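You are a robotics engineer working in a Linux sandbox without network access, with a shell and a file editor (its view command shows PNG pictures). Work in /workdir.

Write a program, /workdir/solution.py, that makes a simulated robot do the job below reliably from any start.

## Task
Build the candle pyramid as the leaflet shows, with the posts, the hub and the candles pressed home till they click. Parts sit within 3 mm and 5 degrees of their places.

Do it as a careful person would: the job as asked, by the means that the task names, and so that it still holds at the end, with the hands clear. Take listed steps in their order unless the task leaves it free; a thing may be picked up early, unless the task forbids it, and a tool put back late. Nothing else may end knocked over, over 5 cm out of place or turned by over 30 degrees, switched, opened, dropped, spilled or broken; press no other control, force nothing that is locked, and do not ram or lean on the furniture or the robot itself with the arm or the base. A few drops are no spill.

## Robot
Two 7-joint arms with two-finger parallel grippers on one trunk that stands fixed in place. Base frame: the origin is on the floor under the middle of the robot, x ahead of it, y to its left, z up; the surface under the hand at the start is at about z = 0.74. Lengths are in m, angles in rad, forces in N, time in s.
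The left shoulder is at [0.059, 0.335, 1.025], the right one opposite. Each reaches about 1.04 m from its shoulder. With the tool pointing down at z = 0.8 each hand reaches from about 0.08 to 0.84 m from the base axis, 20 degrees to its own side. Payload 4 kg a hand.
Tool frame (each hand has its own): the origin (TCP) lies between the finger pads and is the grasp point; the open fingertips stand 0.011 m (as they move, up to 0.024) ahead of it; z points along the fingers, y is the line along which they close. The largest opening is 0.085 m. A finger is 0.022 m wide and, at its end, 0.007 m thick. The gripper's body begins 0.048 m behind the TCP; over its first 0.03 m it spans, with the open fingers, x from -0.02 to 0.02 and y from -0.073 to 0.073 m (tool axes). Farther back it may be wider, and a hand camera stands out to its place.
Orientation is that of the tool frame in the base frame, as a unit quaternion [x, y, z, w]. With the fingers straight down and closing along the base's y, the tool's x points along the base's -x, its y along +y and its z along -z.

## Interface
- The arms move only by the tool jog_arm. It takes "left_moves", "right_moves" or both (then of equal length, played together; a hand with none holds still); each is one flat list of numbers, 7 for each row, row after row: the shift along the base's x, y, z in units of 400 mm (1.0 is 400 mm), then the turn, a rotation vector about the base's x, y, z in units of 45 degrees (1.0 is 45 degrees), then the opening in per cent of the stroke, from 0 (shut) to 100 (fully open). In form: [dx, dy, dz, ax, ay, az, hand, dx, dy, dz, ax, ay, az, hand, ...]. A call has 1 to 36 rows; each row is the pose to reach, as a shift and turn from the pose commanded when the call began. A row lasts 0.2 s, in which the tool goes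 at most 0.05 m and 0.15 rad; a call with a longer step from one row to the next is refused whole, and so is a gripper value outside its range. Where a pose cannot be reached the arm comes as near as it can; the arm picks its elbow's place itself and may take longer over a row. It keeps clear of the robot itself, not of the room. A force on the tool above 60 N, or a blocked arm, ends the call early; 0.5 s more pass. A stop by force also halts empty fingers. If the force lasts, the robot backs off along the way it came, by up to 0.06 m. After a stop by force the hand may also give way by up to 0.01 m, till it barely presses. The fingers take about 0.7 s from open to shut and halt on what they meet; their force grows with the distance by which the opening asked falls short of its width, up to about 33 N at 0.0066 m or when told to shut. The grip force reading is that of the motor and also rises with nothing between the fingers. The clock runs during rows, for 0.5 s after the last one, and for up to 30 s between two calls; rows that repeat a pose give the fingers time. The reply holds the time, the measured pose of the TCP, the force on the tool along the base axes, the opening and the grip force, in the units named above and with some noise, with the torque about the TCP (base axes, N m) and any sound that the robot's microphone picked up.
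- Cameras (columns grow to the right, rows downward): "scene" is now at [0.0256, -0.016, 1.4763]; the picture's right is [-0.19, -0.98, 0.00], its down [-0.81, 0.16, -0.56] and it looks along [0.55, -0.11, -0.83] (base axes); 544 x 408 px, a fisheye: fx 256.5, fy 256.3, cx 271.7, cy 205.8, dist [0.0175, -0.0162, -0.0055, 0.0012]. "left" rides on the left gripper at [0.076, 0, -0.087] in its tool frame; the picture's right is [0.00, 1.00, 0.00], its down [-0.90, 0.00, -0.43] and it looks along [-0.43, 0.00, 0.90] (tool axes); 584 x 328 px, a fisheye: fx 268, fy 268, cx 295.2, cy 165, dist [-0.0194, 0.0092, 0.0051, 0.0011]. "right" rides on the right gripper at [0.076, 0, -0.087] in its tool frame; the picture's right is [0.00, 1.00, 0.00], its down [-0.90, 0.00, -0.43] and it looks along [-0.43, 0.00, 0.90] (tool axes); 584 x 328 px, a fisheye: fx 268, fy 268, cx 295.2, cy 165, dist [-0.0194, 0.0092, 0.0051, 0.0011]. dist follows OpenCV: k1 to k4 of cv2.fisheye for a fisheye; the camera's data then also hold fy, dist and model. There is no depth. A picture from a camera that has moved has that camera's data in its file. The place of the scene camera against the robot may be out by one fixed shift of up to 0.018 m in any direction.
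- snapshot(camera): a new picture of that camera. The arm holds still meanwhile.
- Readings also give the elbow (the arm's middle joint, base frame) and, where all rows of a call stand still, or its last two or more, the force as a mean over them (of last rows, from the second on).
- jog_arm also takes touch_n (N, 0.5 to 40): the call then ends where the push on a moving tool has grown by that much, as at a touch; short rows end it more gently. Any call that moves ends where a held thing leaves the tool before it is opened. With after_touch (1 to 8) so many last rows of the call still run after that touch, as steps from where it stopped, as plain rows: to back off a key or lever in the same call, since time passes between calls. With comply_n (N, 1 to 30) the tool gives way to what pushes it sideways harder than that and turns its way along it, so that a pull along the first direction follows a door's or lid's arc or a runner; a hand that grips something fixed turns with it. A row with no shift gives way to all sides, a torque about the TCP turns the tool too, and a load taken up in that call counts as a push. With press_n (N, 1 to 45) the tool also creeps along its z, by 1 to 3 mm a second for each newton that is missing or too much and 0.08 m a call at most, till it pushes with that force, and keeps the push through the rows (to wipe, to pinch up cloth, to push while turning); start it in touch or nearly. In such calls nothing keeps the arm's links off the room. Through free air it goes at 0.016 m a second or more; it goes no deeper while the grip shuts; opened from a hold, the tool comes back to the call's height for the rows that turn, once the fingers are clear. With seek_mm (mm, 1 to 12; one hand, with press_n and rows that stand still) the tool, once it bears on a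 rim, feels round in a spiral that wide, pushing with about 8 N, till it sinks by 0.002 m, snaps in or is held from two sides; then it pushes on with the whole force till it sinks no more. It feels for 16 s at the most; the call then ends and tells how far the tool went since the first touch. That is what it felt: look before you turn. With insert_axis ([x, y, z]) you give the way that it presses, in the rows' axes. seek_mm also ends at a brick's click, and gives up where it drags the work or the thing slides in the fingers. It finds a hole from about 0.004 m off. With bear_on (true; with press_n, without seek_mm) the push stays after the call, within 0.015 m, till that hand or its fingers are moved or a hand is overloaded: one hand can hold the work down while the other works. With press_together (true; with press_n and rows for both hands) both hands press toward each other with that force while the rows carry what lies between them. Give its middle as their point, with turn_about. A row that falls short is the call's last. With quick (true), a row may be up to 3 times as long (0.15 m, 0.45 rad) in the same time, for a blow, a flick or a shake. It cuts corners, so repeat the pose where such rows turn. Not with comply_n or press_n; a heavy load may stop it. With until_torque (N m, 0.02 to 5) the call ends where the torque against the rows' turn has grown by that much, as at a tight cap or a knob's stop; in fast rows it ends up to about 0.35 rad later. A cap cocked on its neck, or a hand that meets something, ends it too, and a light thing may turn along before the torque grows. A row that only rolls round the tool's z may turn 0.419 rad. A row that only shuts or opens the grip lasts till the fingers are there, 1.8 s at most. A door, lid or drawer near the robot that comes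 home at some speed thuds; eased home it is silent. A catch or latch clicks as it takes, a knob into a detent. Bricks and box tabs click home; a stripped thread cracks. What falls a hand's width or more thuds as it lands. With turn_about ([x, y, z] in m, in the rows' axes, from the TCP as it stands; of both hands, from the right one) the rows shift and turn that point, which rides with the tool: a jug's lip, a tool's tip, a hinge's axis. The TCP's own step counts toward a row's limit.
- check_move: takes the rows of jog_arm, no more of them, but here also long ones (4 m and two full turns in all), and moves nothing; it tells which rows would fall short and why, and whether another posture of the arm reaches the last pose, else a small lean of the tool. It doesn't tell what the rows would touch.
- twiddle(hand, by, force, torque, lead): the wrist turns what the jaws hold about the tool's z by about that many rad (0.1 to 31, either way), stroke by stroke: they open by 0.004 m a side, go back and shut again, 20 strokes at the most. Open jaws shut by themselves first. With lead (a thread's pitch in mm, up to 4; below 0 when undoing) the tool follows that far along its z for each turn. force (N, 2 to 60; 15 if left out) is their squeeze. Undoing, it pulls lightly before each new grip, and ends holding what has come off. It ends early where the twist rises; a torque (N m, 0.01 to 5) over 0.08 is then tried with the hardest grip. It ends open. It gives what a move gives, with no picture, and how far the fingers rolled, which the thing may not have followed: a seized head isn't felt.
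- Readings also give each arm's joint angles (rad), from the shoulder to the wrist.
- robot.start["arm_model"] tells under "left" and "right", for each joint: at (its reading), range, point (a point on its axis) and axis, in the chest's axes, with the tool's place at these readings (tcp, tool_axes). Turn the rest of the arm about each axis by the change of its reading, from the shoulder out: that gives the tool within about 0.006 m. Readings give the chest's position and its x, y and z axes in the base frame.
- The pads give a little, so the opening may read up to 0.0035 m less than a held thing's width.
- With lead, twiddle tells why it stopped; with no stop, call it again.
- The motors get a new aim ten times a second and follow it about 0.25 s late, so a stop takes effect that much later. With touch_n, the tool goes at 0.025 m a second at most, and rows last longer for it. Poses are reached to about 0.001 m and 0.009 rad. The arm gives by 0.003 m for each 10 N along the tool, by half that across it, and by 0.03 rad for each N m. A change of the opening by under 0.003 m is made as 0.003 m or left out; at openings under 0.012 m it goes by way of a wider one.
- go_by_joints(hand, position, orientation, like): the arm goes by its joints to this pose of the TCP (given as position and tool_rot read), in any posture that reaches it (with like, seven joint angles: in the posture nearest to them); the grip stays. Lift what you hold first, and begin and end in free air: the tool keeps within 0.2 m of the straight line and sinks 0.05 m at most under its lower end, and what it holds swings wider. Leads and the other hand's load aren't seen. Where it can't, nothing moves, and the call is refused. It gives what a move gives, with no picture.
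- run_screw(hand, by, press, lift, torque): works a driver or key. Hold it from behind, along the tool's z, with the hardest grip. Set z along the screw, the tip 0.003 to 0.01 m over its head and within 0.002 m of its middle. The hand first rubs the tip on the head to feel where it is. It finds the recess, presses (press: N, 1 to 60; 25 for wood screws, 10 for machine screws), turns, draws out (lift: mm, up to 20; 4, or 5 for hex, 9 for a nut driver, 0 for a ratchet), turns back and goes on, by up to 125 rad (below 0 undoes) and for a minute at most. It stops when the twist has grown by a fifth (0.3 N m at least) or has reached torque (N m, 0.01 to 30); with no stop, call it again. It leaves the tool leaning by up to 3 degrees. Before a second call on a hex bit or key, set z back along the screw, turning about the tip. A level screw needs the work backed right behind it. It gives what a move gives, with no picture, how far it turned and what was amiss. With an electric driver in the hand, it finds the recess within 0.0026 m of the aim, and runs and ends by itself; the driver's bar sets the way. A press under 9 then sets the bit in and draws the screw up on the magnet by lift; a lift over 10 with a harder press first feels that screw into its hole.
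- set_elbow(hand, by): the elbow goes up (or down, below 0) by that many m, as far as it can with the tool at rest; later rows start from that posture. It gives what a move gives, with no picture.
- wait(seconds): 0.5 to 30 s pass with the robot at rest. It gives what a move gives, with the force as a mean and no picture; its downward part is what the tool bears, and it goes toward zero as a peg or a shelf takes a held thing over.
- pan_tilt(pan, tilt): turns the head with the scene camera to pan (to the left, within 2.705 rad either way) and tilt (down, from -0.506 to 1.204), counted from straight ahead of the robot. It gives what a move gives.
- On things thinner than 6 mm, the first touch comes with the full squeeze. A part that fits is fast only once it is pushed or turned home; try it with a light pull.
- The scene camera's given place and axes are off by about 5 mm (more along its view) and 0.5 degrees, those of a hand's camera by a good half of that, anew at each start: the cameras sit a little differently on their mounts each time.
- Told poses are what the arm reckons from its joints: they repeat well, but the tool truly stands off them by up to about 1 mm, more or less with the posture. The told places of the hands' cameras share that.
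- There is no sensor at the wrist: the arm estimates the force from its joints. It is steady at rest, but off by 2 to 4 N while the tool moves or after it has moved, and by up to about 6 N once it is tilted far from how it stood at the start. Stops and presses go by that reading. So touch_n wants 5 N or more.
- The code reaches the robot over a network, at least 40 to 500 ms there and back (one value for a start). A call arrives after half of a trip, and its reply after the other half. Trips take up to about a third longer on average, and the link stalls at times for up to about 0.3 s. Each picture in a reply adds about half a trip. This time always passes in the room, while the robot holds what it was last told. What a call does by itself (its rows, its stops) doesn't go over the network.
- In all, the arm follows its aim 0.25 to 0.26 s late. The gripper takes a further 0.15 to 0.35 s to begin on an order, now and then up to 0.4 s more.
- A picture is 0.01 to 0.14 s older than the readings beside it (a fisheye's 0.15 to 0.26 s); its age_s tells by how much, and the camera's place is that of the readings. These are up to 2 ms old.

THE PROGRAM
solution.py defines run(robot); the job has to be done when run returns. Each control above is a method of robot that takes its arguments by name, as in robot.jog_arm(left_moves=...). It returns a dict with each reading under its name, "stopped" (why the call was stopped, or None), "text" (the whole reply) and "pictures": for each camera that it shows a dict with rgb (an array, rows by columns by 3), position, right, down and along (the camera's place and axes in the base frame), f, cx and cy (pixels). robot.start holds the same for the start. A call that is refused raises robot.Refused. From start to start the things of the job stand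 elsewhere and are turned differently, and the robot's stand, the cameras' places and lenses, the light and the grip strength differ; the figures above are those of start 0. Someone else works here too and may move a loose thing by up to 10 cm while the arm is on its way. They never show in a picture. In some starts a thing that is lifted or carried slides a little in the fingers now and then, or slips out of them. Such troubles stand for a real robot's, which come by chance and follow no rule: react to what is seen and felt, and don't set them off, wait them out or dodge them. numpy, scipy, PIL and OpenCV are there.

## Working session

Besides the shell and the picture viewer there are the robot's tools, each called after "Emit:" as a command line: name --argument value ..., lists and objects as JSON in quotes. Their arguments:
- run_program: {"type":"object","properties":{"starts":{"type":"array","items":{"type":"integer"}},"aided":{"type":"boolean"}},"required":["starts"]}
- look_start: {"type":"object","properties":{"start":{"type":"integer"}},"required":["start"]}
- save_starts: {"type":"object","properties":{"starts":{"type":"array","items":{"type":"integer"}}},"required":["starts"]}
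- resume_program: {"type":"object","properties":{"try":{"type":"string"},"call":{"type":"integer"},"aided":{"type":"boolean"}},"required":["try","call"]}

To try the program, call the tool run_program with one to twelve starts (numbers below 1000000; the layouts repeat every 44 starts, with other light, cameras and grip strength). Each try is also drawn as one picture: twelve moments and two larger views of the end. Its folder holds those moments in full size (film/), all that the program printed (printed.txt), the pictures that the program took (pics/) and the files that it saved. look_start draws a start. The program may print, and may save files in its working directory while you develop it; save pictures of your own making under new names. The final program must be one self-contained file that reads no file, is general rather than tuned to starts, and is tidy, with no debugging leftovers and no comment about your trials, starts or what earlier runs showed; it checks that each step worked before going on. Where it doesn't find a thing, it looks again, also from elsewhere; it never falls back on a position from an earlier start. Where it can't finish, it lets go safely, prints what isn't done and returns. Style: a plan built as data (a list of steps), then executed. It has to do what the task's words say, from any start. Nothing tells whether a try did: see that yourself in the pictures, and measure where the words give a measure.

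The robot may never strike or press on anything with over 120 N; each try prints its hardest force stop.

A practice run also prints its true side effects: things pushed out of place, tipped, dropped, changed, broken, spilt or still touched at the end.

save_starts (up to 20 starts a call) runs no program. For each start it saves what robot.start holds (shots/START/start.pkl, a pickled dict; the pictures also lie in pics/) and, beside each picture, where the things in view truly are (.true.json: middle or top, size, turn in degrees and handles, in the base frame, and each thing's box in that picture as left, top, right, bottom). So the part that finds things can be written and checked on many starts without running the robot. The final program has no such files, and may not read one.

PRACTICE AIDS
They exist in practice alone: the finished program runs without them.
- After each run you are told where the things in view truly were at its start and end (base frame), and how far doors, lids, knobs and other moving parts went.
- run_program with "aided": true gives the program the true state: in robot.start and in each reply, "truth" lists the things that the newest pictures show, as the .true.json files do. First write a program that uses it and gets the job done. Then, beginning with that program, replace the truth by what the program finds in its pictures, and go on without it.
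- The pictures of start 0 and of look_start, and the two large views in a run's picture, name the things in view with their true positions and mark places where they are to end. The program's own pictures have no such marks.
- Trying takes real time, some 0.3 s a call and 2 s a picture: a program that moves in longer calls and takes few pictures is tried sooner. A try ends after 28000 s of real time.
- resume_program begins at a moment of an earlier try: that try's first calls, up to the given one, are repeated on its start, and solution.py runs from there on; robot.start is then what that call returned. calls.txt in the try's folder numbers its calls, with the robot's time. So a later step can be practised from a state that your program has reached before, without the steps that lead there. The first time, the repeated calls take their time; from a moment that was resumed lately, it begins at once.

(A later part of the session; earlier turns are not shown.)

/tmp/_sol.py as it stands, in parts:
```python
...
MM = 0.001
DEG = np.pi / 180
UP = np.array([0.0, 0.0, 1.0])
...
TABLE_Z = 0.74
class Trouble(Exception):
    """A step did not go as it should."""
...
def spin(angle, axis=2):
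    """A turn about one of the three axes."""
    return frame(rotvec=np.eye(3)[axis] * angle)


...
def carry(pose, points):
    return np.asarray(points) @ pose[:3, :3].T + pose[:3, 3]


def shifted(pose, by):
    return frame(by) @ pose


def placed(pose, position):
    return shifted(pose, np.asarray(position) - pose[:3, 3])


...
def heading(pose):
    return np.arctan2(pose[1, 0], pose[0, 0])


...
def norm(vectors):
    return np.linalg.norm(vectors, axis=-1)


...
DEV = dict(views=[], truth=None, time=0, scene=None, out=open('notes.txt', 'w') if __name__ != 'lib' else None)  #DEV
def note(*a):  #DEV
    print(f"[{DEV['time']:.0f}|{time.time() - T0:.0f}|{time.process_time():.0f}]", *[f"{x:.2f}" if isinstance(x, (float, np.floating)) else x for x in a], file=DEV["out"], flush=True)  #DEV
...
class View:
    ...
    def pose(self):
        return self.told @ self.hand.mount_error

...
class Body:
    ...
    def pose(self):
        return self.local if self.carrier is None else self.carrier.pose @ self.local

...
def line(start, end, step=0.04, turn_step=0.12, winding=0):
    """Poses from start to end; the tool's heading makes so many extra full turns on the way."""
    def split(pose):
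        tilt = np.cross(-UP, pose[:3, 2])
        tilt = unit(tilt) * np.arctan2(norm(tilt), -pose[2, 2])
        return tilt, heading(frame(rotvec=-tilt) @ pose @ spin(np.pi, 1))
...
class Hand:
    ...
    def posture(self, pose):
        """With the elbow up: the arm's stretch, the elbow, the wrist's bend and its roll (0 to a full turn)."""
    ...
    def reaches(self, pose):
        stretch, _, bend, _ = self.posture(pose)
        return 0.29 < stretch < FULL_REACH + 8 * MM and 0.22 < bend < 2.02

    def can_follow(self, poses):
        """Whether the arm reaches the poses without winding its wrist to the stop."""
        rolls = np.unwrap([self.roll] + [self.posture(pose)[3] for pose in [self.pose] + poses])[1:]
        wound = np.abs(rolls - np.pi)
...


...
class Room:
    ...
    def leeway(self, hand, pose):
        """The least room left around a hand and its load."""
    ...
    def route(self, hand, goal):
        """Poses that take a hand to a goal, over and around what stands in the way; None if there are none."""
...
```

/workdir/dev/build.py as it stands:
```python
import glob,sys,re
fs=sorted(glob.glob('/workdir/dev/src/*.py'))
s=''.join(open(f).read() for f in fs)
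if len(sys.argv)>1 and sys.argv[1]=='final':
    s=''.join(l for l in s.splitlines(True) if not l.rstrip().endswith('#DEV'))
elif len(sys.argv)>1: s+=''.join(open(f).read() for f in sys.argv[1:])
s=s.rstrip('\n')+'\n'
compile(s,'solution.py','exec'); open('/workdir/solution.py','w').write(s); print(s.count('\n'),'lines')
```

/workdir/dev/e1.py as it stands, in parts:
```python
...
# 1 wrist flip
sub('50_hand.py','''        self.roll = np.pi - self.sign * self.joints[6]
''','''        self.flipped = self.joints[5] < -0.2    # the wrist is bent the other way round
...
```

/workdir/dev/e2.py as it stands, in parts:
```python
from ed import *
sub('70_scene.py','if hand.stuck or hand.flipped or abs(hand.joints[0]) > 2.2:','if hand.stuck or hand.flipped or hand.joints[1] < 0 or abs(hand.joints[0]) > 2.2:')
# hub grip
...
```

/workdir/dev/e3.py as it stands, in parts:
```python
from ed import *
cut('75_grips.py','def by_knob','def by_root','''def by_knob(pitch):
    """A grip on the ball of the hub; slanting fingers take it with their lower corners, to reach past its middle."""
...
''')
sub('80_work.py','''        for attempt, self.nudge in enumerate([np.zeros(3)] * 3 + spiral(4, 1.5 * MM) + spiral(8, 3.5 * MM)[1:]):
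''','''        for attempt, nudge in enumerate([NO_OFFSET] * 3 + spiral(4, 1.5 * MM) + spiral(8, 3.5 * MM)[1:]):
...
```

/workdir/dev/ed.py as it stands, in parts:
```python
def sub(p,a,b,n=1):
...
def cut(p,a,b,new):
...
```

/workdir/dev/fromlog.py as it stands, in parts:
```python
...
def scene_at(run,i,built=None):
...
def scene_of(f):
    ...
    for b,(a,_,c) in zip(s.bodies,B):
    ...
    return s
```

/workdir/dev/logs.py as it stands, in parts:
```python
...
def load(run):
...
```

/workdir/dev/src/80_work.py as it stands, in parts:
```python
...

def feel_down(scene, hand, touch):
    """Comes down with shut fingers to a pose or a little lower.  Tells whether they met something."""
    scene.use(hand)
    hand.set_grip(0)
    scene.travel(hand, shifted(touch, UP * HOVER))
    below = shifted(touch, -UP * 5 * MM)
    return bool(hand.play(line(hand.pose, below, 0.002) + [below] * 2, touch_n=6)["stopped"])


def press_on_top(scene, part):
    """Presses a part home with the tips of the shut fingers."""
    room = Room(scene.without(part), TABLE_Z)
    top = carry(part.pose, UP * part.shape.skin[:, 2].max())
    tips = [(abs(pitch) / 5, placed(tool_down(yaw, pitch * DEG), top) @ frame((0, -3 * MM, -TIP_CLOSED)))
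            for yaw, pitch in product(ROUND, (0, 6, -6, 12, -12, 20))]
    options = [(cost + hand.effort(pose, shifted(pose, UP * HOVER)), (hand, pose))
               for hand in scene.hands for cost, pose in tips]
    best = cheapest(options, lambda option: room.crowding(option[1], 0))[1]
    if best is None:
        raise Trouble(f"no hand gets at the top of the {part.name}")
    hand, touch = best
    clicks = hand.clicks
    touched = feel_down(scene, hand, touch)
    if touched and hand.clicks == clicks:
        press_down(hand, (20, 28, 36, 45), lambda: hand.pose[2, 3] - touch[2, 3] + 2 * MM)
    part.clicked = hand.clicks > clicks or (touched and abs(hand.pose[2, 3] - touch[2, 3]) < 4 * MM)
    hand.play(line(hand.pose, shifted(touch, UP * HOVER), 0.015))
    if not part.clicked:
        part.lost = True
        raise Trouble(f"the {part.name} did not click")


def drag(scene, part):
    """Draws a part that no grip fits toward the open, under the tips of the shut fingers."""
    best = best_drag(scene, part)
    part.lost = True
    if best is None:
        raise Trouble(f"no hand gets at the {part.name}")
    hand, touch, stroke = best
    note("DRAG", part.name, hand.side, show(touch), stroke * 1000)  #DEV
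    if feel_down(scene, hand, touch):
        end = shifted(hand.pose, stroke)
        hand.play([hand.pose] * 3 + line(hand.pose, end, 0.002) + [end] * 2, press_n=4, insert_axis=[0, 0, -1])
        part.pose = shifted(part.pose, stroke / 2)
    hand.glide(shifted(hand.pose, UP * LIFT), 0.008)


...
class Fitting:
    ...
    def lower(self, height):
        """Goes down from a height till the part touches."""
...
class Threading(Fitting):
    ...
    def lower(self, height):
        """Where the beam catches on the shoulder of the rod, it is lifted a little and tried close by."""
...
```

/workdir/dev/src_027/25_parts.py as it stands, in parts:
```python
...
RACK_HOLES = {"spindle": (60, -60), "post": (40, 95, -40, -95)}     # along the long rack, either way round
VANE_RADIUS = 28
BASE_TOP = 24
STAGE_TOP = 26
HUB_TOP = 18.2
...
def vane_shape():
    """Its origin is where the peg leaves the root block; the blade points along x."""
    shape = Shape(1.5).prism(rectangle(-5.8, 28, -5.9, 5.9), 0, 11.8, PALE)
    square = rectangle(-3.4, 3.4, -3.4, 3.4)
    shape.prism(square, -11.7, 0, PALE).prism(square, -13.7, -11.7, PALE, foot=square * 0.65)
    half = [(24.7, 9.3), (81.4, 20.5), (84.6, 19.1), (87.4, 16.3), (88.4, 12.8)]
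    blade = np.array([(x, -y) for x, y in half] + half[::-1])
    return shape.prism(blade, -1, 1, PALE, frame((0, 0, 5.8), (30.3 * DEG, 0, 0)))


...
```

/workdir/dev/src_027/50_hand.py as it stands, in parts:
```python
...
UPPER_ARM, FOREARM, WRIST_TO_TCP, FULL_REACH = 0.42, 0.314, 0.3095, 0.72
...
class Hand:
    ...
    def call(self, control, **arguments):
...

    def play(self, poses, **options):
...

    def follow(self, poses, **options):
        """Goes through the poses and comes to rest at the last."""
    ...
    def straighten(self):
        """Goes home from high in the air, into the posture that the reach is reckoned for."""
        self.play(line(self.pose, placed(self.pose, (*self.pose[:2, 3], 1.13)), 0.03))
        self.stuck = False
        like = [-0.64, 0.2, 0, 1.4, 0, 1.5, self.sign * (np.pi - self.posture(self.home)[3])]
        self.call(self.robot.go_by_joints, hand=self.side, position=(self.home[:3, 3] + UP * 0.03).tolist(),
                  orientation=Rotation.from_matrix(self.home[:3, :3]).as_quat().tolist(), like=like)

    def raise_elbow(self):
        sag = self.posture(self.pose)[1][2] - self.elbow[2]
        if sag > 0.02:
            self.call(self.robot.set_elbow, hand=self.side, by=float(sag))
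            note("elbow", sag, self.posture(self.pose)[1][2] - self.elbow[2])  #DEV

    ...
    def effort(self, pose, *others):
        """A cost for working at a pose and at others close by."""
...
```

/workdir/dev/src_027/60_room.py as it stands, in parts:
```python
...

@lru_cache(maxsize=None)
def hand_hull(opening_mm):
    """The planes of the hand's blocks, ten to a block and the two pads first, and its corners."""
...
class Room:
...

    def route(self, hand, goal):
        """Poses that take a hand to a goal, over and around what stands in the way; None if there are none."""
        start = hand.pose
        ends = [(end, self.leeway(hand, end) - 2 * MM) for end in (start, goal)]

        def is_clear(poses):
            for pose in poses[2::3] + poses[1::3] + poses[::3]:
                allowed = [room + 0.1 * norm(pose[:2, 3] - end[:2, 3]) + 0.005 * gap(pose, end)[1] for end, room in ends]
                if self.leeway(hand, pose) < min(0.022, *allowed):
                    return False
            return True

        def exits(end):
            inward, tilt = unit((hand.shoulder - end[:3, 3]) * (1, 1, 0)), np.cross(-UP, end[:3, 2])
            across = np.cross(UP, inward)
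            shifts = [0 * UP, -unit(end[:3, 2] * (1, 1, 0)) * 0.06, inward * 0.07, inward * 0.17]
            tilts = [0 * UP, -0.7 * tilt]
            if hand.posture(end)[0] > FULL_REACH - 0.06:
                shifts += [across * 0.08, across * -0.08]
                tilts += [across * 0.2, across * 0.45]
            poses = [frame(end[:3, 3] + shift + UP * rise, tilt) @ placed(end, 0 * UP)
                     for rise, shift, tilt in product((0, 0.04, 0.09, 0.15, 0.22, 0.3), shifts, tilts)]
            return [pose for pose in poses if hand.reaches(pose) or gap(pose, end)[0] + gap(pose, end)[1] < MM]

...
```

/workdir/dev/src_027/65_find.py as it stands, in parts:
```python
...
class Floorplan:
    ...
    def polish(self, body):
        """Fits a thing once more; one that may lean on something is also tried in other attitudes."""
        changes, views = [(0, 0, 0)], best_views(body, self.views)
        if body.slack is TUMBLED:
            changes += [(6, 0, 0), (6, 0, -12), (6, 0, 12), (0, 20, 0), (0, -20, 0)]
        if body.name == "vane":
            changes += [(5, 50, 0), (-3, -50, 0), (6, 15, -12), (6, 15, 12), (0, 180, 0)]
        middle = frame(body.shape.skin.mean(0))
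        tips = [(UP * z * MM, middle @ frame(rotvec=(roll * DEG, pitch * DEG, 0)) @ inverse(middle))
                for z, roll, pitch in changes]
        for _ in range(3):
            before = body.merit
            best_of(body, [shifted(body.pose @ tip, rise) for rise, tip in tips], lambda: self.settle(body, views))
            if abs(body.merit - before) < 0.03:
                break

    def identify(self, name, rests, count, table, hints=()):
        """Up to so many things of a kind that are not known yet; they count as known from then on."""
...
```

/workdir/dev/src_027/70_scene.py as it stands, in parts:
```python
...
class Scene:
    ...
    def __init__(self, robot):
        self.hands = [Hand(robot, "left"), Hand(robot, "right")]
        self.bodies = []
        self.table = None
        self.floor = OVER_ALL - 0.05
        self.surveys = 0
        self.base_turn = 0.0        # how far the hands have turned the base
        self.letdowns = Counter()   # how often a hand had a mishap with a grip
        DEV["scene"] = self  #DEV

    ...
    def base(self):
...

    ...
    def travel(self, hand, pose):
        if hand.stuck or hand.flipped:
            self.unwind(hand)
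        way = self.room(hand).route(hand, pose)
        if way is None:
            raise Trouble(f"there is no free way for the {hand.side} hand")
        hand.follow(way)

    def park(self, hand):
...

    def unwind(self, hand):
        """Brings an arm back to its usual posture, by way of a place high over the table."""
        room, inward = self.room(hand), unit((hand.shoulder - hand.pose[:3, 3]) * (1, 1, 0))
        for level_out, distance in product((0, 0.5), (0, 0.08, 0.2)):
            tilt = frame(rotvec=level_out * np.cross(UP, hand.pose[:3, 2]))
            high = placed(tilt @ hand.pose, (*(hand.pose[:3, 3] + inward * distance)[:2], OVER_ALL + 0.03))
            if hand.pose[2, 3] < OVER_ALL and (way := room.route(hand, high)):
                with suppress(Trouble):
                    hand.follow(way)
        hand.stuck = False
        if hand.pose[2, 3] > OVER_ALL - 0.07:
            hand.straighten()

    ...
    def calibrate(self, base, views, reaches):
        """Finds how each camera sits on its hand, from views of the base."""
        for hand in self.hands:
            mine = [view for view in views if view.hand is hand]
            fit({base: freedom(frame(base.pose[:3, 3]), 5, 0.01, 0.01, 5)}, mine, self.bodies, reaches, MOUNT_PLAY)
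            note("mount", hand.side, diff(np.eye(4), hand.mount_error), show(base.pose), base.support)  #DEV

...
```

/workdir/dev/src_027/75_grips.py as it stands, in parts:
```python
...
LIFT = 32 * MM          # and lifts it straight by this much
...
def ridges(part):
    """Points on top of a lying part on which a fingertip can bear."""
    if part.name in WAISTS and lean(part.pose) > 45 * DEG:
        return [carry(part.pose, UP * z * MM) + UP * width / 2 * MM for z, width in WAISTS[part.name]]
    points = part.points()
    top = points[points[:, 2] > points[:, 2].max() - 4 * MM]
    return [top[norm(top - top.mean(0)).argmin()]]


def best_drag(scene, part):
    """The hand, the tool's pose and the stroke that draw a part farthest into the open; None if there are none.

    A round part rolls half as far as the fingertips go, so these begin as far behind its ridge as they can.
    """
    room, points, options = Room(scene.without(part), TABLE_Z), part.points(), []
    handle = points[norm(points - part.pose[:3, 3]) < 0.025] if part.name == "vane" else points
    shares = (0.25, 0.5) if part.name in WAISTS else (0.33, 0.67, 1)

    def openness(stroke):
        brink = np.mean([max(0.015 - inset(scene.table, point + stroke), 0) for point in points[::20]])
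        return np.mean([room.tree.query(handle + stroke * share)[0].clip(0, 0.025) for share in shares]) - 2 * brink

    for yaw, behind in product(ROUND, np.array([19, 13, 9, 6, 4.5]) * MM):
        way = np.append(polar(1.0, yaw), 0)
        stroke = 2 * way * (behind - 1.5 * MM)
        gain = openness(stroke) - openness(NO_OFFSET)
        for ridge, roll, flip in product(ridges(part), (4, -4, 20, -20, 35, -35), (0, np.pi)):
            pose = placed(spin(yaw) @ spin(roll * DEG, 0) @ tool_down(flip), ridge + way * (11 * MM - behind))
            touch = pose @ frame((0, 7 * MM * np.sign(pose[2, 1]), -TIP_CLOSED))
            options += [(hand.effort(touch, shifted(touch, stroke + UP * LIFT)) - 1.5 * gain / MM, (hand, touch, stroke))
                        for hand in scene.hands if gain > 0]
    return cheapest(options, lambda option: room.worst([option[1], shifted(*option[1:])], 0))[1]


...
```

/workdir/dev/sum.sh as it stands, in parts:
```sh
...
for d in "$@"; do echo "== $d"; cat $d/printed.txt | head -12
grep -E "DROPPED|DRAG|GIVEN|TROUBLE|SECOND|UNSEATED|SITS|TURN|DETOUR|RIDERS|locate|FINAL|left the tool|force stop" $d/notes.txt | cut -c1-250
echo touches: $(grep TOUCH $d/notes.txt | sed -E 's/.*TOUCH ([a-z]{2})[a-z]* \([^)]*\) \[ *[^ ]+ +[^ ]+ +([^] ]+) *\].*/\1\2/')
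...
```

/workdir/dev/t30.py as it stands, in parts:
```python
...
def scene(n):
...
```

View /workdir/v/a.png

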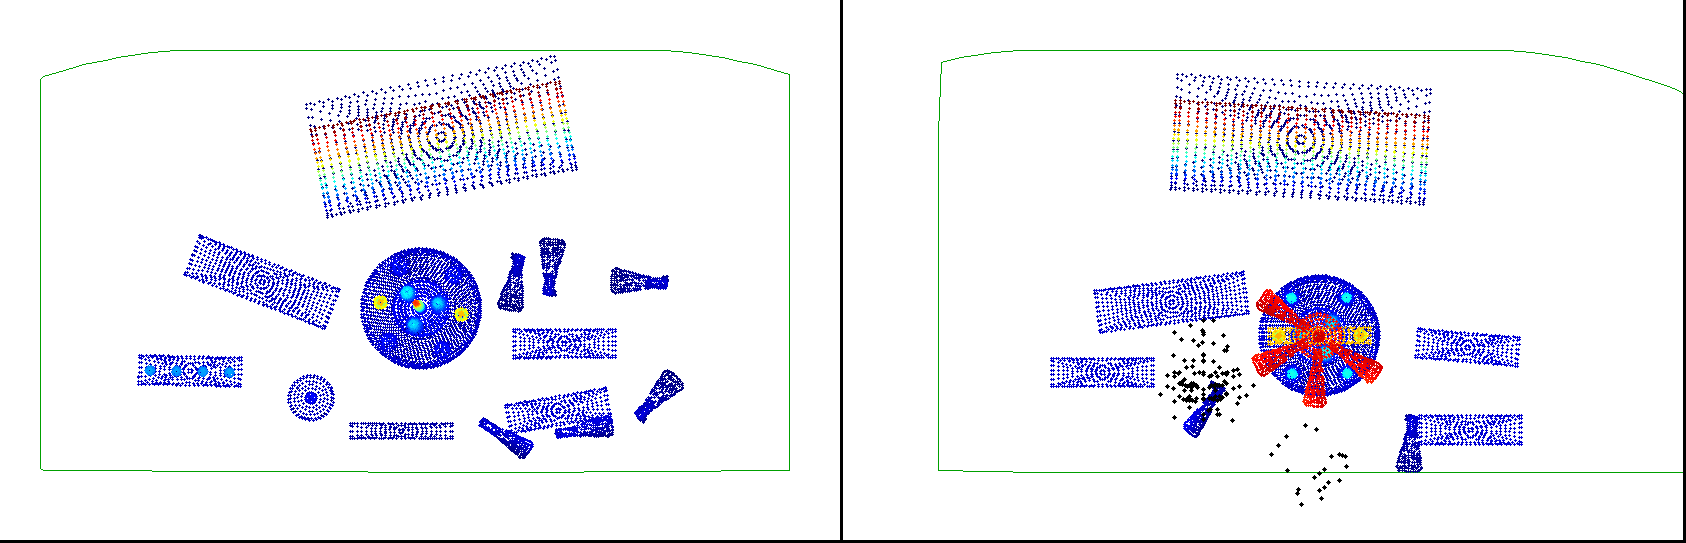

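```bash
cd /workdir/dev; export OMP_NUM_THREADS=1; grep mount ../runs/027_start33/notes.txt; for d in ../runs/027_*; do echo $d $(grep -A1 "examine" $d/notes.txt | grep TRUTH | sed -E 's/.*TRUTH ([a-z]{2})[a-z]* \[ *([^ ]+) +([^ ]+) +([^] ]+) *\].*/\1\4/' | head -22); done; cat > t71.py <<'E'
from fromlog import *
s=scene_of('scenes/trap31.pkl')
h=s.hands[1]; h.pose=pickle.load(open('scenes/trap31_tool.pkl','rb')); h.grip=h.opening=.0248; h.roll=np.pi-0.6
room=s.room(h); print(room.route(h,h.home) is None, h.posture(h.home))
for rise in (0,.09,.15,.22,.3):
    up=shifted(h.pose,UP*rise); w=line(h.pose,up,.03)+line(up,h.home)
    P=[h.posture(p) for p in w]
    print(rise,h.reaches(up),h.can_follow(w),'stretch',max(p[0] for p in P),'bend',max(p[2] for p in P),'lee',[round(room.leeway(h,p)*1000) for p in w])
E
python3 t71.py
```

```text
[97|80|4] mount left [ 0.4 -1.  -0.8][-0.4  0.2 -0.2] [587.   -0.2 737.9][81.8 -0.4  0.3] 0.72
[97|80|4] mount right [ 2.7 -0.2  3.9][-0.  -0.2  0. ] [585.7  -1.3 737.9][81.8 -0.4  0.3] 0.73
[194|237|33] mount left [-0.5 -1.4  0.1][-0.4  0.3 -0.1] [587.   -0.5 737.3][81.8 -0.1 -0. ] 0.73
[194|237|33] mount right [ 1.2 -1.   4.5][-0.1 -0.   0.1] [585.9  -1.2 737.3][81.7 -0.1 -0. ] 0.71
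../runs/027_start2 va-1. sp-1.2 tr-0.9 tr-0.4 sn-0.9 po-1.2 po-1.2 be-0.8 ca-0.9 ca-0.8 hu-0.5 va-0.9 va-0.5 va-0.5 va-0.1 va-0.9 va-0.6 va-0.9
../runs/027_start26 va-0.4 va-1.1 sp-1.4 tr-1.1 tr-1.4 sn-2. po-1.6 po-1.7 be-0.7 ca-0.5 hu-1. va-0.4 va-0.9 va-0.8 va-0.1 va-0.3 va-0.9
../runs/027_start27 va0.1 va0.6 sp-0.4 tr-0.3 tr-0.4 sn0.1 po-1. po-0.8 be-1.1 ca0.1 hu0.1 va-0.5 va0.3 va-0.3 va-0.2 va-0.1 va0.3 va-0.3 va0.1 va0.2 va0.3 va0.1
../runs/027_start29 va0. sp0.6 tr0.1 tr0.1 sn-0.1 po-0.3 po-0. be0.3 ca0.6 ca0.4 hu0.7 va0.2 va0.1 va0.5 va0.6 va0.3
../runs/027_start30 va-1. va-0.7 va-0.9 va-0.6 sp-1. tr-1.3 tr-1.3 sn-1.4 po-1.9 po-1.9 be-1.3 ca-1.2 hu-0.7 va-1.2 va-1. va-1.2 va-0.8 va-1. va-1. va-0.9
../runs/027_start31 va0.3 va-0.4 sp-0.9 tr-0.1 tr-1.3 sn-0.6 po-1.1 po-1. po-1. be-0.6 ca-0.3 hu-0. va-0.4 va0. va-0.3 va-0.2 va-0. va0.
../runs/027_start32 va0.9 sp-0.1 tr0.7 tr1.4 sn1.2 po0.3 po-0.2 be0.9 ca1. hu1.3 va1. va1.5 va1.4 va0.6 va0.7
../runs/027_start33 va2.5 va2.7 va2.6 sp2. tr2.9 tr2.2 sn2.3 po1.8 po2.1 be2.8 be2.6 be2.7 be2.8 be2.8 be2.6 be2.8 be2.7 be2.5 be2.5
True (np.float64(0.537682006394114), array([ 0.11, -0.37,  1.44]), np.float64(1.4736850185986212), np.float64(5.877411858656095))
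0 True True stretch 0.631254424303792 bend 1.4736850185986212 lee [26, 17, -6, -12, -19, -18, -6, 6, 11, 37, 50, 50, 50, 50, 50, 50, 50, 50, 50, 50]
0.09 True True stretch 0.6546338623150654 bend 1.4773239328727654 lee [12, 20, 29, 8, 6, 19, 1, -6, 4, 27, 31, 48, 50, 50, 50, 50, 50, 50, 50, 50, 50, 50]
0.15 True True stretch 0.6764523072721575 bend 1.6443424079709748 lee [11, 17, 25, 32, 40, 50, 34, 22, 34, 39, 25, 50, 50, 50, 50, 50, 50, 50, 50, 50, 50, 50, 50, 50, 50]
0.22 True True stretch 0.7075099476748191 bend 1.8851279782747052 lee [11, 19, 27, 35, 44, 50, 50, 50, 50, 50, 50, 50, 50, 50, 50, 50, 50, 50, 50, 50, 50, 50, 50, 50, 50, 50, 50]
0.3 False False stretch 0.7494620069253272 bend 2.287523101246127 lee [12, 20, 29, 38, 50, 50, 50, 50, 50, 50, 50, 50, 50, 50, 50, 50, 50, 50, 50, 50, 50, 50, 50, 50, 50, 50, 50, 50, 50]
```

```bash
cd /workdir/dev; export OMP_NUM_THREADS=1; for d in ../runs/027_*; do echo $d $(grep mount $d/notes.txt | tail -2 | cut -d' ' -f3-); done; sed -n 1030,1049p ../runs/027_start27/notes.txt | cut -c1-200; awk '{print substr($0,1,150)}' ../runs/027_start27/calls.txt | grep -n " 21[2-5][0-9]" | head -24
```

```text
../runs/027_start2 left [-1.7 -0.1 -3.2][-0.3 -0.2 -0.2] [609.9 -40.5 741. ][89.8 0.2 -0.3] 0.72 right [-2.2 -4.5 -1.2][-0. -0.2 0.2] [610.2 -40.3 741. ][90. 0.2 -0.3] 0.73
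../runs/027_start26 left [-0.1 3.4 2.6][-0.1 -0.1 0. ] [520.6 -86.6 741. ][172.6 0.3 -0.2] 0.65 right [5.1 1.3 2.5][-0.5 0.1 -0. ] [521.1 -87.1 741. ][172.5 0.3 -0.2] 0.66
../runs/027_start27 left [-0.2 -1.2 -2.6][0.2 0.2 0.1] [733.3 -7. 740.1][76.8 -0.2 0.3] 0.69 right [ 0. -0.1 -1.3][0.2 0.2 0.2] [733.9 -6.9 740.1][77. -0.2 0.3] 0.74
../runs/027_start29 left [ 0.3 -2.8 -1.6][0. 0.1 0.2] [569.4 18. 739.9][95.5 0.1 -0.3] 0.75 right [-1.7 -1.5 0.2][-0.2 0. 0.1] [568.8 18.3 739.9][95.5 0.1 -0.3] 0.77
../runs/027_start30 left [-0. 0.6 -6.7][-0.3 0.3 0.5] [ 600.6 -169.7 741.3][-5.7 -0.2 -0.1] 0.78 right [ 1.6 -1. -2. ][ 0.1 0. -0.1] [ 600.3 -169.4 741.3][-5.6 -0.2 -0.1] 0.74
../runs/027_start31 left [ 0.3 -2.7 1.2][ 0.2 0. -0.3] [540.7 -93.5 740.6][90.4 -0. -0.1] 0.76 right [ 1.1 -3.4 1.5][-0.4 0.1 -0.2] [540.3 -94.1 740.6][90.5 -0. -0.1] 0.74
../runs/027_start32 left [-1.1 -0.6 2. ][-0.3 0.4 0.1] [ 678.4 -159.8 739.1][80.1 -0.1 0.1] 0.71 right [ 2.6 -1.2 1.4][-0.1 0.4 0.2] [ 677.6 -159.8 739.1][80.2 -0.1 0.1] 0.74
../runs/027_start33 left [-0.5 -1.4 0.1][-0.4 0.3 -0.1] [587. -0.5 737.3][81.8 -0.1 -0. ] 0.73 right [ 1.2 -1. 4.5][-0.1 -0. 0.1] [585.9 -1.2 737.3][81.7 -0.1 -0. ] 0.71
[2083|2260|348]    mv r 24 [514.  123.  850.9] err [ 0.   0.  -0.5][-0.2 -0.1 -0.4] w 25.50 F [ 0.3 -0.6  0.2] q [ 0.8  0.9 -0.   1.2  0.2  1.   2.2]  
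[2084|2261|348]    mv r 3 [531.2 140.6 839.2] err [0.1 0.4 0.7][0.3 0.1 0.3] w 25.50 F [ 1.4 -0.1  0.3] q [ 0.8  0.9 -0.   1.   0.2  1.   2.2]  
[2090|2265|349]    mv r 24 [559.8 142.7 842.3] err [-0.   0.  -0.2][-0.1  0.2  0.1] w 25.50 F [ 0.7 -0.2  0.6] q [ 0.9  1.   0.3  0.8 -0.3  1.2  0.5]  
[2090|2266|349]    mv r 1 [559.8 142.7 842.4] err [-0.   0.  -0.1][-0.1  0.2  0.1] w 25.50 F [ 0.7 -0.2  0.7] q [ 0.9  1.   0.3  0.8 -0.3  1.2  0.5]  
[2097|2271|349]    mv r 24 [536.   78.5 833.6] err [ 0.6 -0.1  0.3][-0.   0.2 -0.3] w 25.50 F [-2.   0.6  1.4] q [ 0.6  0.8  0.2  1.7 -1.3  0.5 -0.3]  
[2100|2273|349]    mv r 12 [546.   72.1 812.6] err [-0.4  0.1 -0. ][-0.2  0.   0.5] w 25.50 F [-1.6  1.7  1.5] q [ 0.6  0.8  0.2  1.7 -1.4  0.7 -1. ]  
[2100|2284|359] examine vane ('[0.4 0.1 0. ][ 0.2 -0.3  0.2]', 32, 0.83, 0.66)
[2100|2284|359] TRUTH vane [-0.  -0.2 -0.2] yaw -149.00 -149 tilt 32 32.25
[2100|2285|360] PLAN vane 5.33 right [579.4 138.2 771.4][   7.8  -40.4 -139. ] [698.7 -31.8 982.8][ 33.4 -35.4 179.3] 25.80
[2120|2300|364]    mv r 24 [555.2  93.7 805.2] err [-0.   0.5  0.2][-0.   0.2 -0. ] w 25.50 F [0.9 0.  0.7] q [-0.   1.1 -0.9  1.8 -0.7 -0.3  0.5]  
[2122|2302|364]    mv r 9 [557.3  97.9 802.8] err [-0.3 -0.8 -0.2][0.1 0.1 0.3] w 25.50 F [-0.5  0.   1.7] q [-0.1  1.3 -1.   1.9 -0.3 -0.5  0.7]  
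[2122|2303|364] pre vane [ 0.  -0.2 -0.1][-0.  -0.1 -0.1] sup 0.78 0.70 168
[2122|2303|364] TRUTH vane [-0.  -0.1  0. ] yaw -149.00 -149 tilt 32 32.19
[2124|2303|364]    mv r 3 [563.9 109.5 794.7] err [0.4 0.1 0.4][-0.1 -0.3 -0.2] w 25.50 F [-0.2  0.5  1.5] q [-0.1  1.3 -1.   1.9 -0.3 -0.5  0.7]  
[2126|2305|364]    mv r 10 [578.5 138.  770.5] err [-0.9 -0.  -0.8][0.2 0.1 0.2] w 25.50 F [-1.7  2.1  2.6] q [-0.   1.3 -1.   1.7 -0.3 -0.4  0.7] {'touch_n': 9} 
[2128|2306|364]    mv r 2 [578.7 137.9 770.7] err [ 0.2 -0.1  0.2][0. 0. 0.] w 12.00 F [-1.6  2.   2.6] q [-0.   1.3 -1.   1.7 -0.3 -0.4  0.7]  
[2128|2306|364] closed vane 12.00 of 11.80
[2130|2308|364]    mv r 6 [579.1 138.  803.4] err [0.4 0.1 0.7][ 0. -0. -0.] w 12.00 F [-0.5  2.1  1.2] q [-0.   1.2 -1.   1.8 -0.3 -0.4  0.7]  
[2134|2313|364]    mv r 15 [ 578.9  138.6 1099.4] err [-0.2  0.6 -0.6][ 0. -0. -0.] w 12.00 F [-0.2 -0.1  1. ] q [ 0.3  0.5 -0.4  1.5 -0.6  0.3  0.4]  
[2135|2314|364]    mv r 2 [ 579.2  138.6 1130. ] err [0.3 0.  0. ][-0.   0.1  0. ] w 12.00 F [ 1.2  0.9 -0.2] q [ 0.3  0.4 -0.4  1.5 -0.6  0.4  0.3]  
816:816 2122.3 s jog_arm
817:817 2122.4 s snapshot
818:818 2123.7 s jog_arm
819:819 2126.3 s jog_arm
820:820 2127.8 s jog_arm
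821:821 2129.6 s jog_arm
822:822 2134.1 s jog_arm
823:823 2135.1 s jog_arm
824:824 2136.1 s jog_arm
825:825 2140.1 s jog_arm
826:826 2140.2 s snapshot
827:827 2142.1 s jog_arm
828:828 2144.0 s jog_arm
829:829 2145.4 s jog_arm
830:830 2147.0 s jog_arm
831:831 2150.8 s jog_arm
832:832 2151.8 s jog_arm
833:833 2159.4 s go_by_joints
```

```bash
cd /workdir/dev; export OMP_NUM_THREADS=1; python3 - <<'E'
from ed import *
sub('70_scene.py','''            mine = [view for view in views if view.hand is hand]
''','''            mine = [view for view in views if view.hand is hand]
            base.pose = placed(spin(heading(base.pose)), (*base.pose[:2, 3], TABLE_Z))
''')
sub('65_find.py','''            if abs(body.merit - before) < 0.03:
                break
''','''            if abs(body.merit - before) < 0.03:
                break
        body.pose = shifted(body.pose, UP * max(TABLE_Z - body.points()[:, 2].min(), 0))
''')
# routes
sub('60_room.py','''    def route(self, hand, goal):
        """Poses that take a hand to a goal, over and around what stands in the way; None if there are none."""
''','''    def route(self, hand, goal, margin=WIDE_BERTH):
        """Poses that take a hand to a goal, over and around what stands in the way; None if there are none."""
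''')
sub('60_room.py','min(0.022, *allowed)','min(margin, *allowed)')
sub('60_room.py','''            if hand.posture(end)[0] > FULL_REACH - 0.06:
''','''            if margin < WIDE_BERTH:
                shifts += [inward * -0.05]
            if margin < WIDE_BERTH or hand.posture(end)[0] > FULL_REACH - 0.06:
''')
sub('60_room.py','''@lru_cache(maxsize=None)
def hand_hull''','''WIDE_BERTH = 22 * MM    # the room that a travelling hand leaves to things, where it can


@lru_cache(maxsize=None)
def hand_hull''')
sub('70_scene.py','''        way = self.room(hand).route(hand, pose)
        if way is None:
            raise Trouble(f"there is no free way for the {hand.side} hand")
        hand.follow(way)
''','''        room = self.room(hand)
        for margin in (WIDE_BERTH, 14 * MM, 6 * MM):
            if way := room.route(hand, pose, margin):
                if margin < WIDE_BERTH: note("NARROW", margin * 1000)  #DEV
                return hand.follow(way)
        hand.stuck = True
        raise Trouble(f"there is no free way for the {hand.side} hand")
''')
sub('70_scene.py','(way := room.route(hand, high))','(way := room.route(hand, high) or room.route(hand, high, 6 * MM))')
sub('70_scene.py','''            if way is None:
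                raise Trouble(f"the {hand.side} hand cannot get a view''','''            if way is None:
                self.park(hand)
                raise Trouble(f"the {hand.side} hand cannot get a view''')
cut('50_hand.py','''        self.play(line(self.pose, placed(self.pose, (*self.pose[:2, 3], 1.13)), 0.03))''','''    def raise_elbow''','''        high, self.stuck = self.home[:3, 3] + UP * 0.03, False
        like = [-0.64, 0.2, 0, 1.4, 0, 1.5, self.sign * (np.pi - self.posture(self.home)[3])]
        for share in (0, 0.3, 0.6):
            start = self.pose[:3, 3] + (high - self.pose[:3, 3]) * (share, share, 1)
            self.play(line(self.pose, placed(self.pose, start), 0.03))
            with suppress(Trouble):
                return self.call(self.robot.go_by_joints, hand=self.side, position=high.tolist(), like=like,
                                 orientation=Rotation.from_matrix(self.home[:3, :3]).as_quat().tolist())
        raise Trouble(f"the {self.side} arm finds no way home")

''')
# drag
sub('75_grips.py','''    points = part.points()
    top =''','''    if part.name == "vane":
        blade_level = abs((part.pose @ spin(BLADE_ROLL, 0))[2, 2]) > 0.95
        spots = [(42, 2), (60, 2)] if blade_level else [(18, 7)]
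        return [carry(part.pose, np.array([x, 0, 5.9]) * MM) + UP * rise * MM for x, rise in spots]
    points = part.points()
    top =''')
sub('25_parts.py','(30.3 * DEG, 0, 0)','(BLADE_ROLL, 0, 0)')
sub('25_parts.py','VANE_RADIUS = 28\n','VANE_RADIUS = 28\nBLADE_ROLL = 30.3 * DEG\n')
sub('75_grips.py','''            options += [(hand.effort(touch, shifted(touch, stroke + UP * LIFT)) - 1.5 * gain / MM, (hand, touch, stroke))
''','''            cost = sum(3 * (norm(touch[:3, 3] - place) < 5 * MM) for place in scene.dragged) - 1.5 * gain / MM
            options += [(cost + hand.effort(touch, shifted(touch, stroke + UP * LIFT)), (hand, touch, stroke))
''')
sub('70_scene.py','''        DEV["scene"]''','''        self.dragged = []           # where the fingertips have begun to drag things
        DEV["scene"]''')
sub('80_work.py','''def feel_down(scene, hand, touch):
    """Comes down with shut fingers to a pose or a little lower.  Tells whether they met something."""''','''def feel_down(scene, hand, touch, depth):
    """Comes down with shut fingers to a pose or up to a depth under it.  Tells whether they met something."""''')
sub('80_work.py','below = shifted(touch, -UP * 5 * MM)','below = shifted(touch, -UP * depth)')
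sub('80_work.py','touched = feel_down(scene, hand, touch)','touched = feel_down(scene, hand, touch, 5 * MM)')
sub('80_work.py','''    if feel_down(scene, hand, touch):''','''    scene.dragged.append(touch[:3, 3])
    if feel_down(scene, hand, touch, (12 if part.name == "vane" else 6) * MM):''')
E
sed -i 's/DROPPED|DRAG/NARROW|DRAG/' sum.sh
cat >> t71.py <<'E'
for m in (.014,.006):
    t=time.time(); w=room.route(h,h.home,m); print(m,w and [round(room.leeway(h,p)*1000) for p in w],time.time()-t)
E
python3 t71.py | tail -2; python3 t66.py; cat sim2.py; tail -22 sim.py
```

```text
0.014 [20, 23, 18, 17, 34, 41, 50, 50, 50, 50, 50, 50, 50, 50, 50, 50, 50, 50, 50, 50, 50, 50, 50, 50, 50, 50, 50, 50, 50] 0.6368148326873779
0.006 [20, 20, 18, 14, 26, 40, 50, 50, 50, 50, 50, 50, 50, 50, 50, 50, 50, 50, 50, 50, 50, 50, 50, 50, 50, 50, 50, 50, 50, 50] 1.1252994537353516
right [ 480.61 -237.44  776.83][-75.   0. 176.] [-2.33  8.69  0.  ]
[ 489.37 -190.15  753.31][-100.29   10.91  -29.57] None 3.8180384635925293
right [ 476.23 -257.59  773.42][  90.    0. -176.] [ 0. 35.  0.]
[ 489.37 -155.15  753.31][-100.29   10.91  -29.57] None 3.639313220977783
right [ 477.5  -203.55  776.83][  75.    0. -176.] [ 9.06 33.81  0.  ]
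[ 498.43 -121.34  753.31][-100.29   10.91  -29.57] 4.808003094610646 2.0423078536987305
# rehearse the recovery of one fallen part
from lib import *
import lib, sim, det, traceback
def examine(s,part,hand):
    M=sim.M; part.witnesses=[hand] if part.lost else part.witnesses+[hand]
    s.pictures(hand,part,3)
    if not M.fitting and part is M.last:
        K=KINDS[part.name]; P=part.pose; mid=part.middle
        if part.name=='vane':
            roll=np.degrees(np.arctan2(P[2,1],P[2,2])); r=(K.rests[0] if -42<roll<25 else K.rests[1] if -132<roll<=-42 else K.rests[2]).pose; yaw=heading(P)
        elif part.name in WAISTS and lean(P)>1: r=rest(0,*ON_SIDE[part.name]).pose; yaw=np.arctan2(P[1,2],P[0,2])
        else: r=np.eye(4); yaw=heading(P)
        P=spin(yaw)@r; part.pose=shifted(P,np.append((mid-carry(P,part.shape.middle))[:2],TABLE_Z)); M.fitting=True
    part.lost=False
Scene.examine=examine
lib.detour=sim._d
def trial(n,name,seed,keep=False):
    g=np.random.default_rng(seed); B,tb,_=pickle.load(open(f'scenes/{n}.pkl','rb')); f=f'/tmp/d{os.getpid()}.pkl'; pickle.dump(([(a,b,None) for a,b in B],tb),open(f,'wb')); s=det.load(f); M=sim.M; M.fitting=True; M.last=None
    for h in s.hands: M.st[h.side+'_position']=h.home[:3,3]; M.st[h.side+'_tool_rot']=Rotation.from_matrix(h.home[:3,:3]).as_quat()
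    idx=[i for i,st in enumerate(PLAN) if st.part==name]; i=idx[-1]
    for st in PLAN[:i]:
        loose=[p for p in s.named(st.part) if not p.carrier]; p=loose[g.integers(len(loose))]; G=goals_of(s,st); p.pose=G[g.integers(len(G))]; p.ride_on(s.named(st.host)[0]); p.clicked=st.clicks
    p=[p for p in s.named(name) if not p.carrier][0]; o=p.middle[:2]; K=KINDS[name]; tree=cKDTree(np.vstack([b.points() for b in s.without(p)])); tree2=cKDTree(np.vstack([b.points()[b.points()[:,2]<.79,:2] for b in s.without(p)]))
    ways=[w for w in K.falls if carry(w.pose,K.shape.skin)[:,2].min()<.005]
    if name in WAISTS: ways=[rest(0,*ON_SIDE[name])]
    if name=='vane': ways=K.rests[:3]
    if name=='beam': ways=[rest(0,13,0,90)]
    if name=='hub': ways=[rest(0,33,155)]
    for k in range(3000):
        P=spin(g.uniform(0,6.28))@ways[g.integers(len(ways))].pose; c=o+unit(s.base.middle[:2]-o)*g.uniform(.03,.12)+g.normal(0,.04+k*2e-5,2)
        p.pose=shifted(P,np.append(c-carry(P,K.shape.middle)[:2],TABLE_Z))
        if tree2.query(p.points()[:,:2])[0].min()>.006 and inset(tb,c)>.04: break
    if SNUG:
        ax=p.pose[:3,2 if name in WAISTS else 0]; w=unit(np.cross(UP,ax)); best=None
        for sg in (1,-1):
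            for d in np.arange(0,.15,.001):
                if tree.query(p.points()+w*sg*d)[0].min()<.0022:
                    if best is None or d<abs(best): best=sg*d
                    break
        if best is None: return
        p.pose=shifted(p.pose,w*best)
    p.lost=True; out=f'/tmp/s2_{os.getpid()}.txt'; DEV['out']=open(out,'w'); t0=time.time(); left=len(open_steps(s)); res='ok'; start=p.pose
    try: persist(s,lambda:next_step(s,left))
    except Trouble as t: res='FAIL '+str(t)
    DEV['out'].close(); L=[]
    for l in open(out):
        w=l.split()
        if w[1]=='PLAN': L.append(f"{float(w[3]):.0f}{w[4][0]}" if len(w)>3 else '-')
        elif w[1] in('TURN','DETOUR'): L.append(w[1][0]+f"{float(w[2]):.0f}")
        elif w[1]=='DRAG': L.append('drag%.0f'%norm(np.array(l.rsplit('[',1)[1].strip(']\n').split(),float)))
        elif w[1]=='TROUBLE': L.append('['+' '.join(w[2:6])+']')
        elif w[1]=='UNREACHABLE' and L[-1:]!=['UNR']: L.append('UNR')
    print(n,name,seed,res,' '.join(L[:14]),np.round(carry(start,K.shape.middle)[:2],2),f'{time.time()-t0:.0f}s',flush=True)
    p.pose=start if res!='ok' and not keep else p.pose
    return s,p,res
SNUG=int(os.environ.get('SNUG',0))
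SC=(0,1,3,4,5,11,14,15,16,17,18,19)
if __name__=='__main__':
    for name in sys.argv[1].split(','):
        for seed in range(int(sys.argv[2]),int(sys.argv[3])):
            try: trial(SC[seed%12],name,seed)
            except Exception: traceback.print_exc()
        for h in s.hands: h.straighten()
        s.bodies=[Body(a,KINDS[a].shape,b) for a,b in B]; s.table=tb; s.floor=TABLE_Z
        if seed:
            g=np.random.default_rng(seed); b=s.named('base')[0]; b.pose=b.pose@spin(g.uniform(0,3.14))
            for b in s.named('spindle')+s.named('hub'): b.pose=b.pose@spin(g.uniform(0,6.28))
        if bx:
            b=s.named('base')[0]; b.pose=frame((bx/1000,b.pose[1,3],TABLE_Z))@spin(byaw*DEG)
        for h in s.hands[::-1]: s.pictures(h,s.named('base')[0],4,.21)
    Scene.discover=discover
    try: run(M)
    except SystemExit: pass
    except Exception: traceback.print_exc()
    DEV['out'].close(); out=[]
    for l in open(f'/tmp/sim{n}.txt'):
        w=l.split()
        if w[1]=='PLAN': out.append(w[2][:2]+(f"{float(w[3]):.0f}{w[4][0]}" if len(w)>3 else '-'))
        elif w[1] in('TURN','DETOUR'): out.append(w[1]+f"{float(w[2]):.0f}"+(f"({w[3][:2]}{w[4][0]}{float(w[5]):.0f})" if w[1]=='TURN' else ''))
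        elif w[1]=='TROUBLE': out.append('['+' '.join(w[2:])+']')
        elif w[1]=='UNREACHABLE' and out[-1:]!=['UNR']: out.append('UNR')
    print(n,' '.join(x for i,x in enumerate(out) if not(x[:2]=='va' and out[i+1:i+2]==[x] and 0)),f"| t={M.st['time']:.0f} calls={M.calls} pics={M.pics} cpu={time.time()-t0:.0f}",flush=True)
if __name__=='__main__':
    for a in sys.argv[1:]: rehearse(*map(int,a.split(':')))
```

```bash
cd /workdir/dev; export OMP_NUM_THREADS=1; python3 build.py; rm -rf src_028; cp -r src src_028; cat > mks.py <<'E'
from fromlog import *
for d in sys.argv[1:]:
    s,L=scene_at(d,24); pickle.dump(([(b.name,b.pose) for b in s.bodies],s.table,None),open(f"scenes/{int(d.split('start')[1])%44}.pkl",'wb'))
E
python3 mks.py ../runs/027_start{2,29,30,31,33} ../runs/026_start{23,24,28} ../runs/025_start25; sed -i 's/^SC=.*/SC=(2,20,22,23,24,25,26,27,28,29,30,31)/' sim2.py; timeout 300 python3 sim.py 31; (SNUG=1 nohup nice python3 sim2.py vane 0 48 > /tmp/snug.txt 2>&1 &)
```

```text
2432 lines
31 sp2l sp2l tr3r tr3r tr3l tr3l sn5r sn5r po1l po1l po3l po3l be2r be2r ca2l ca2l ca2l ca2l ca2r ca2r ca4l ca4l hu1r hu1r va2r va2r va2r va2r va2r va3r va3r va- DETOUR6 va- DETOUR6 va3l va- va- DETOUR8 va5r va5r | t=1509 calls=515 pics=180 cpu=135
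```

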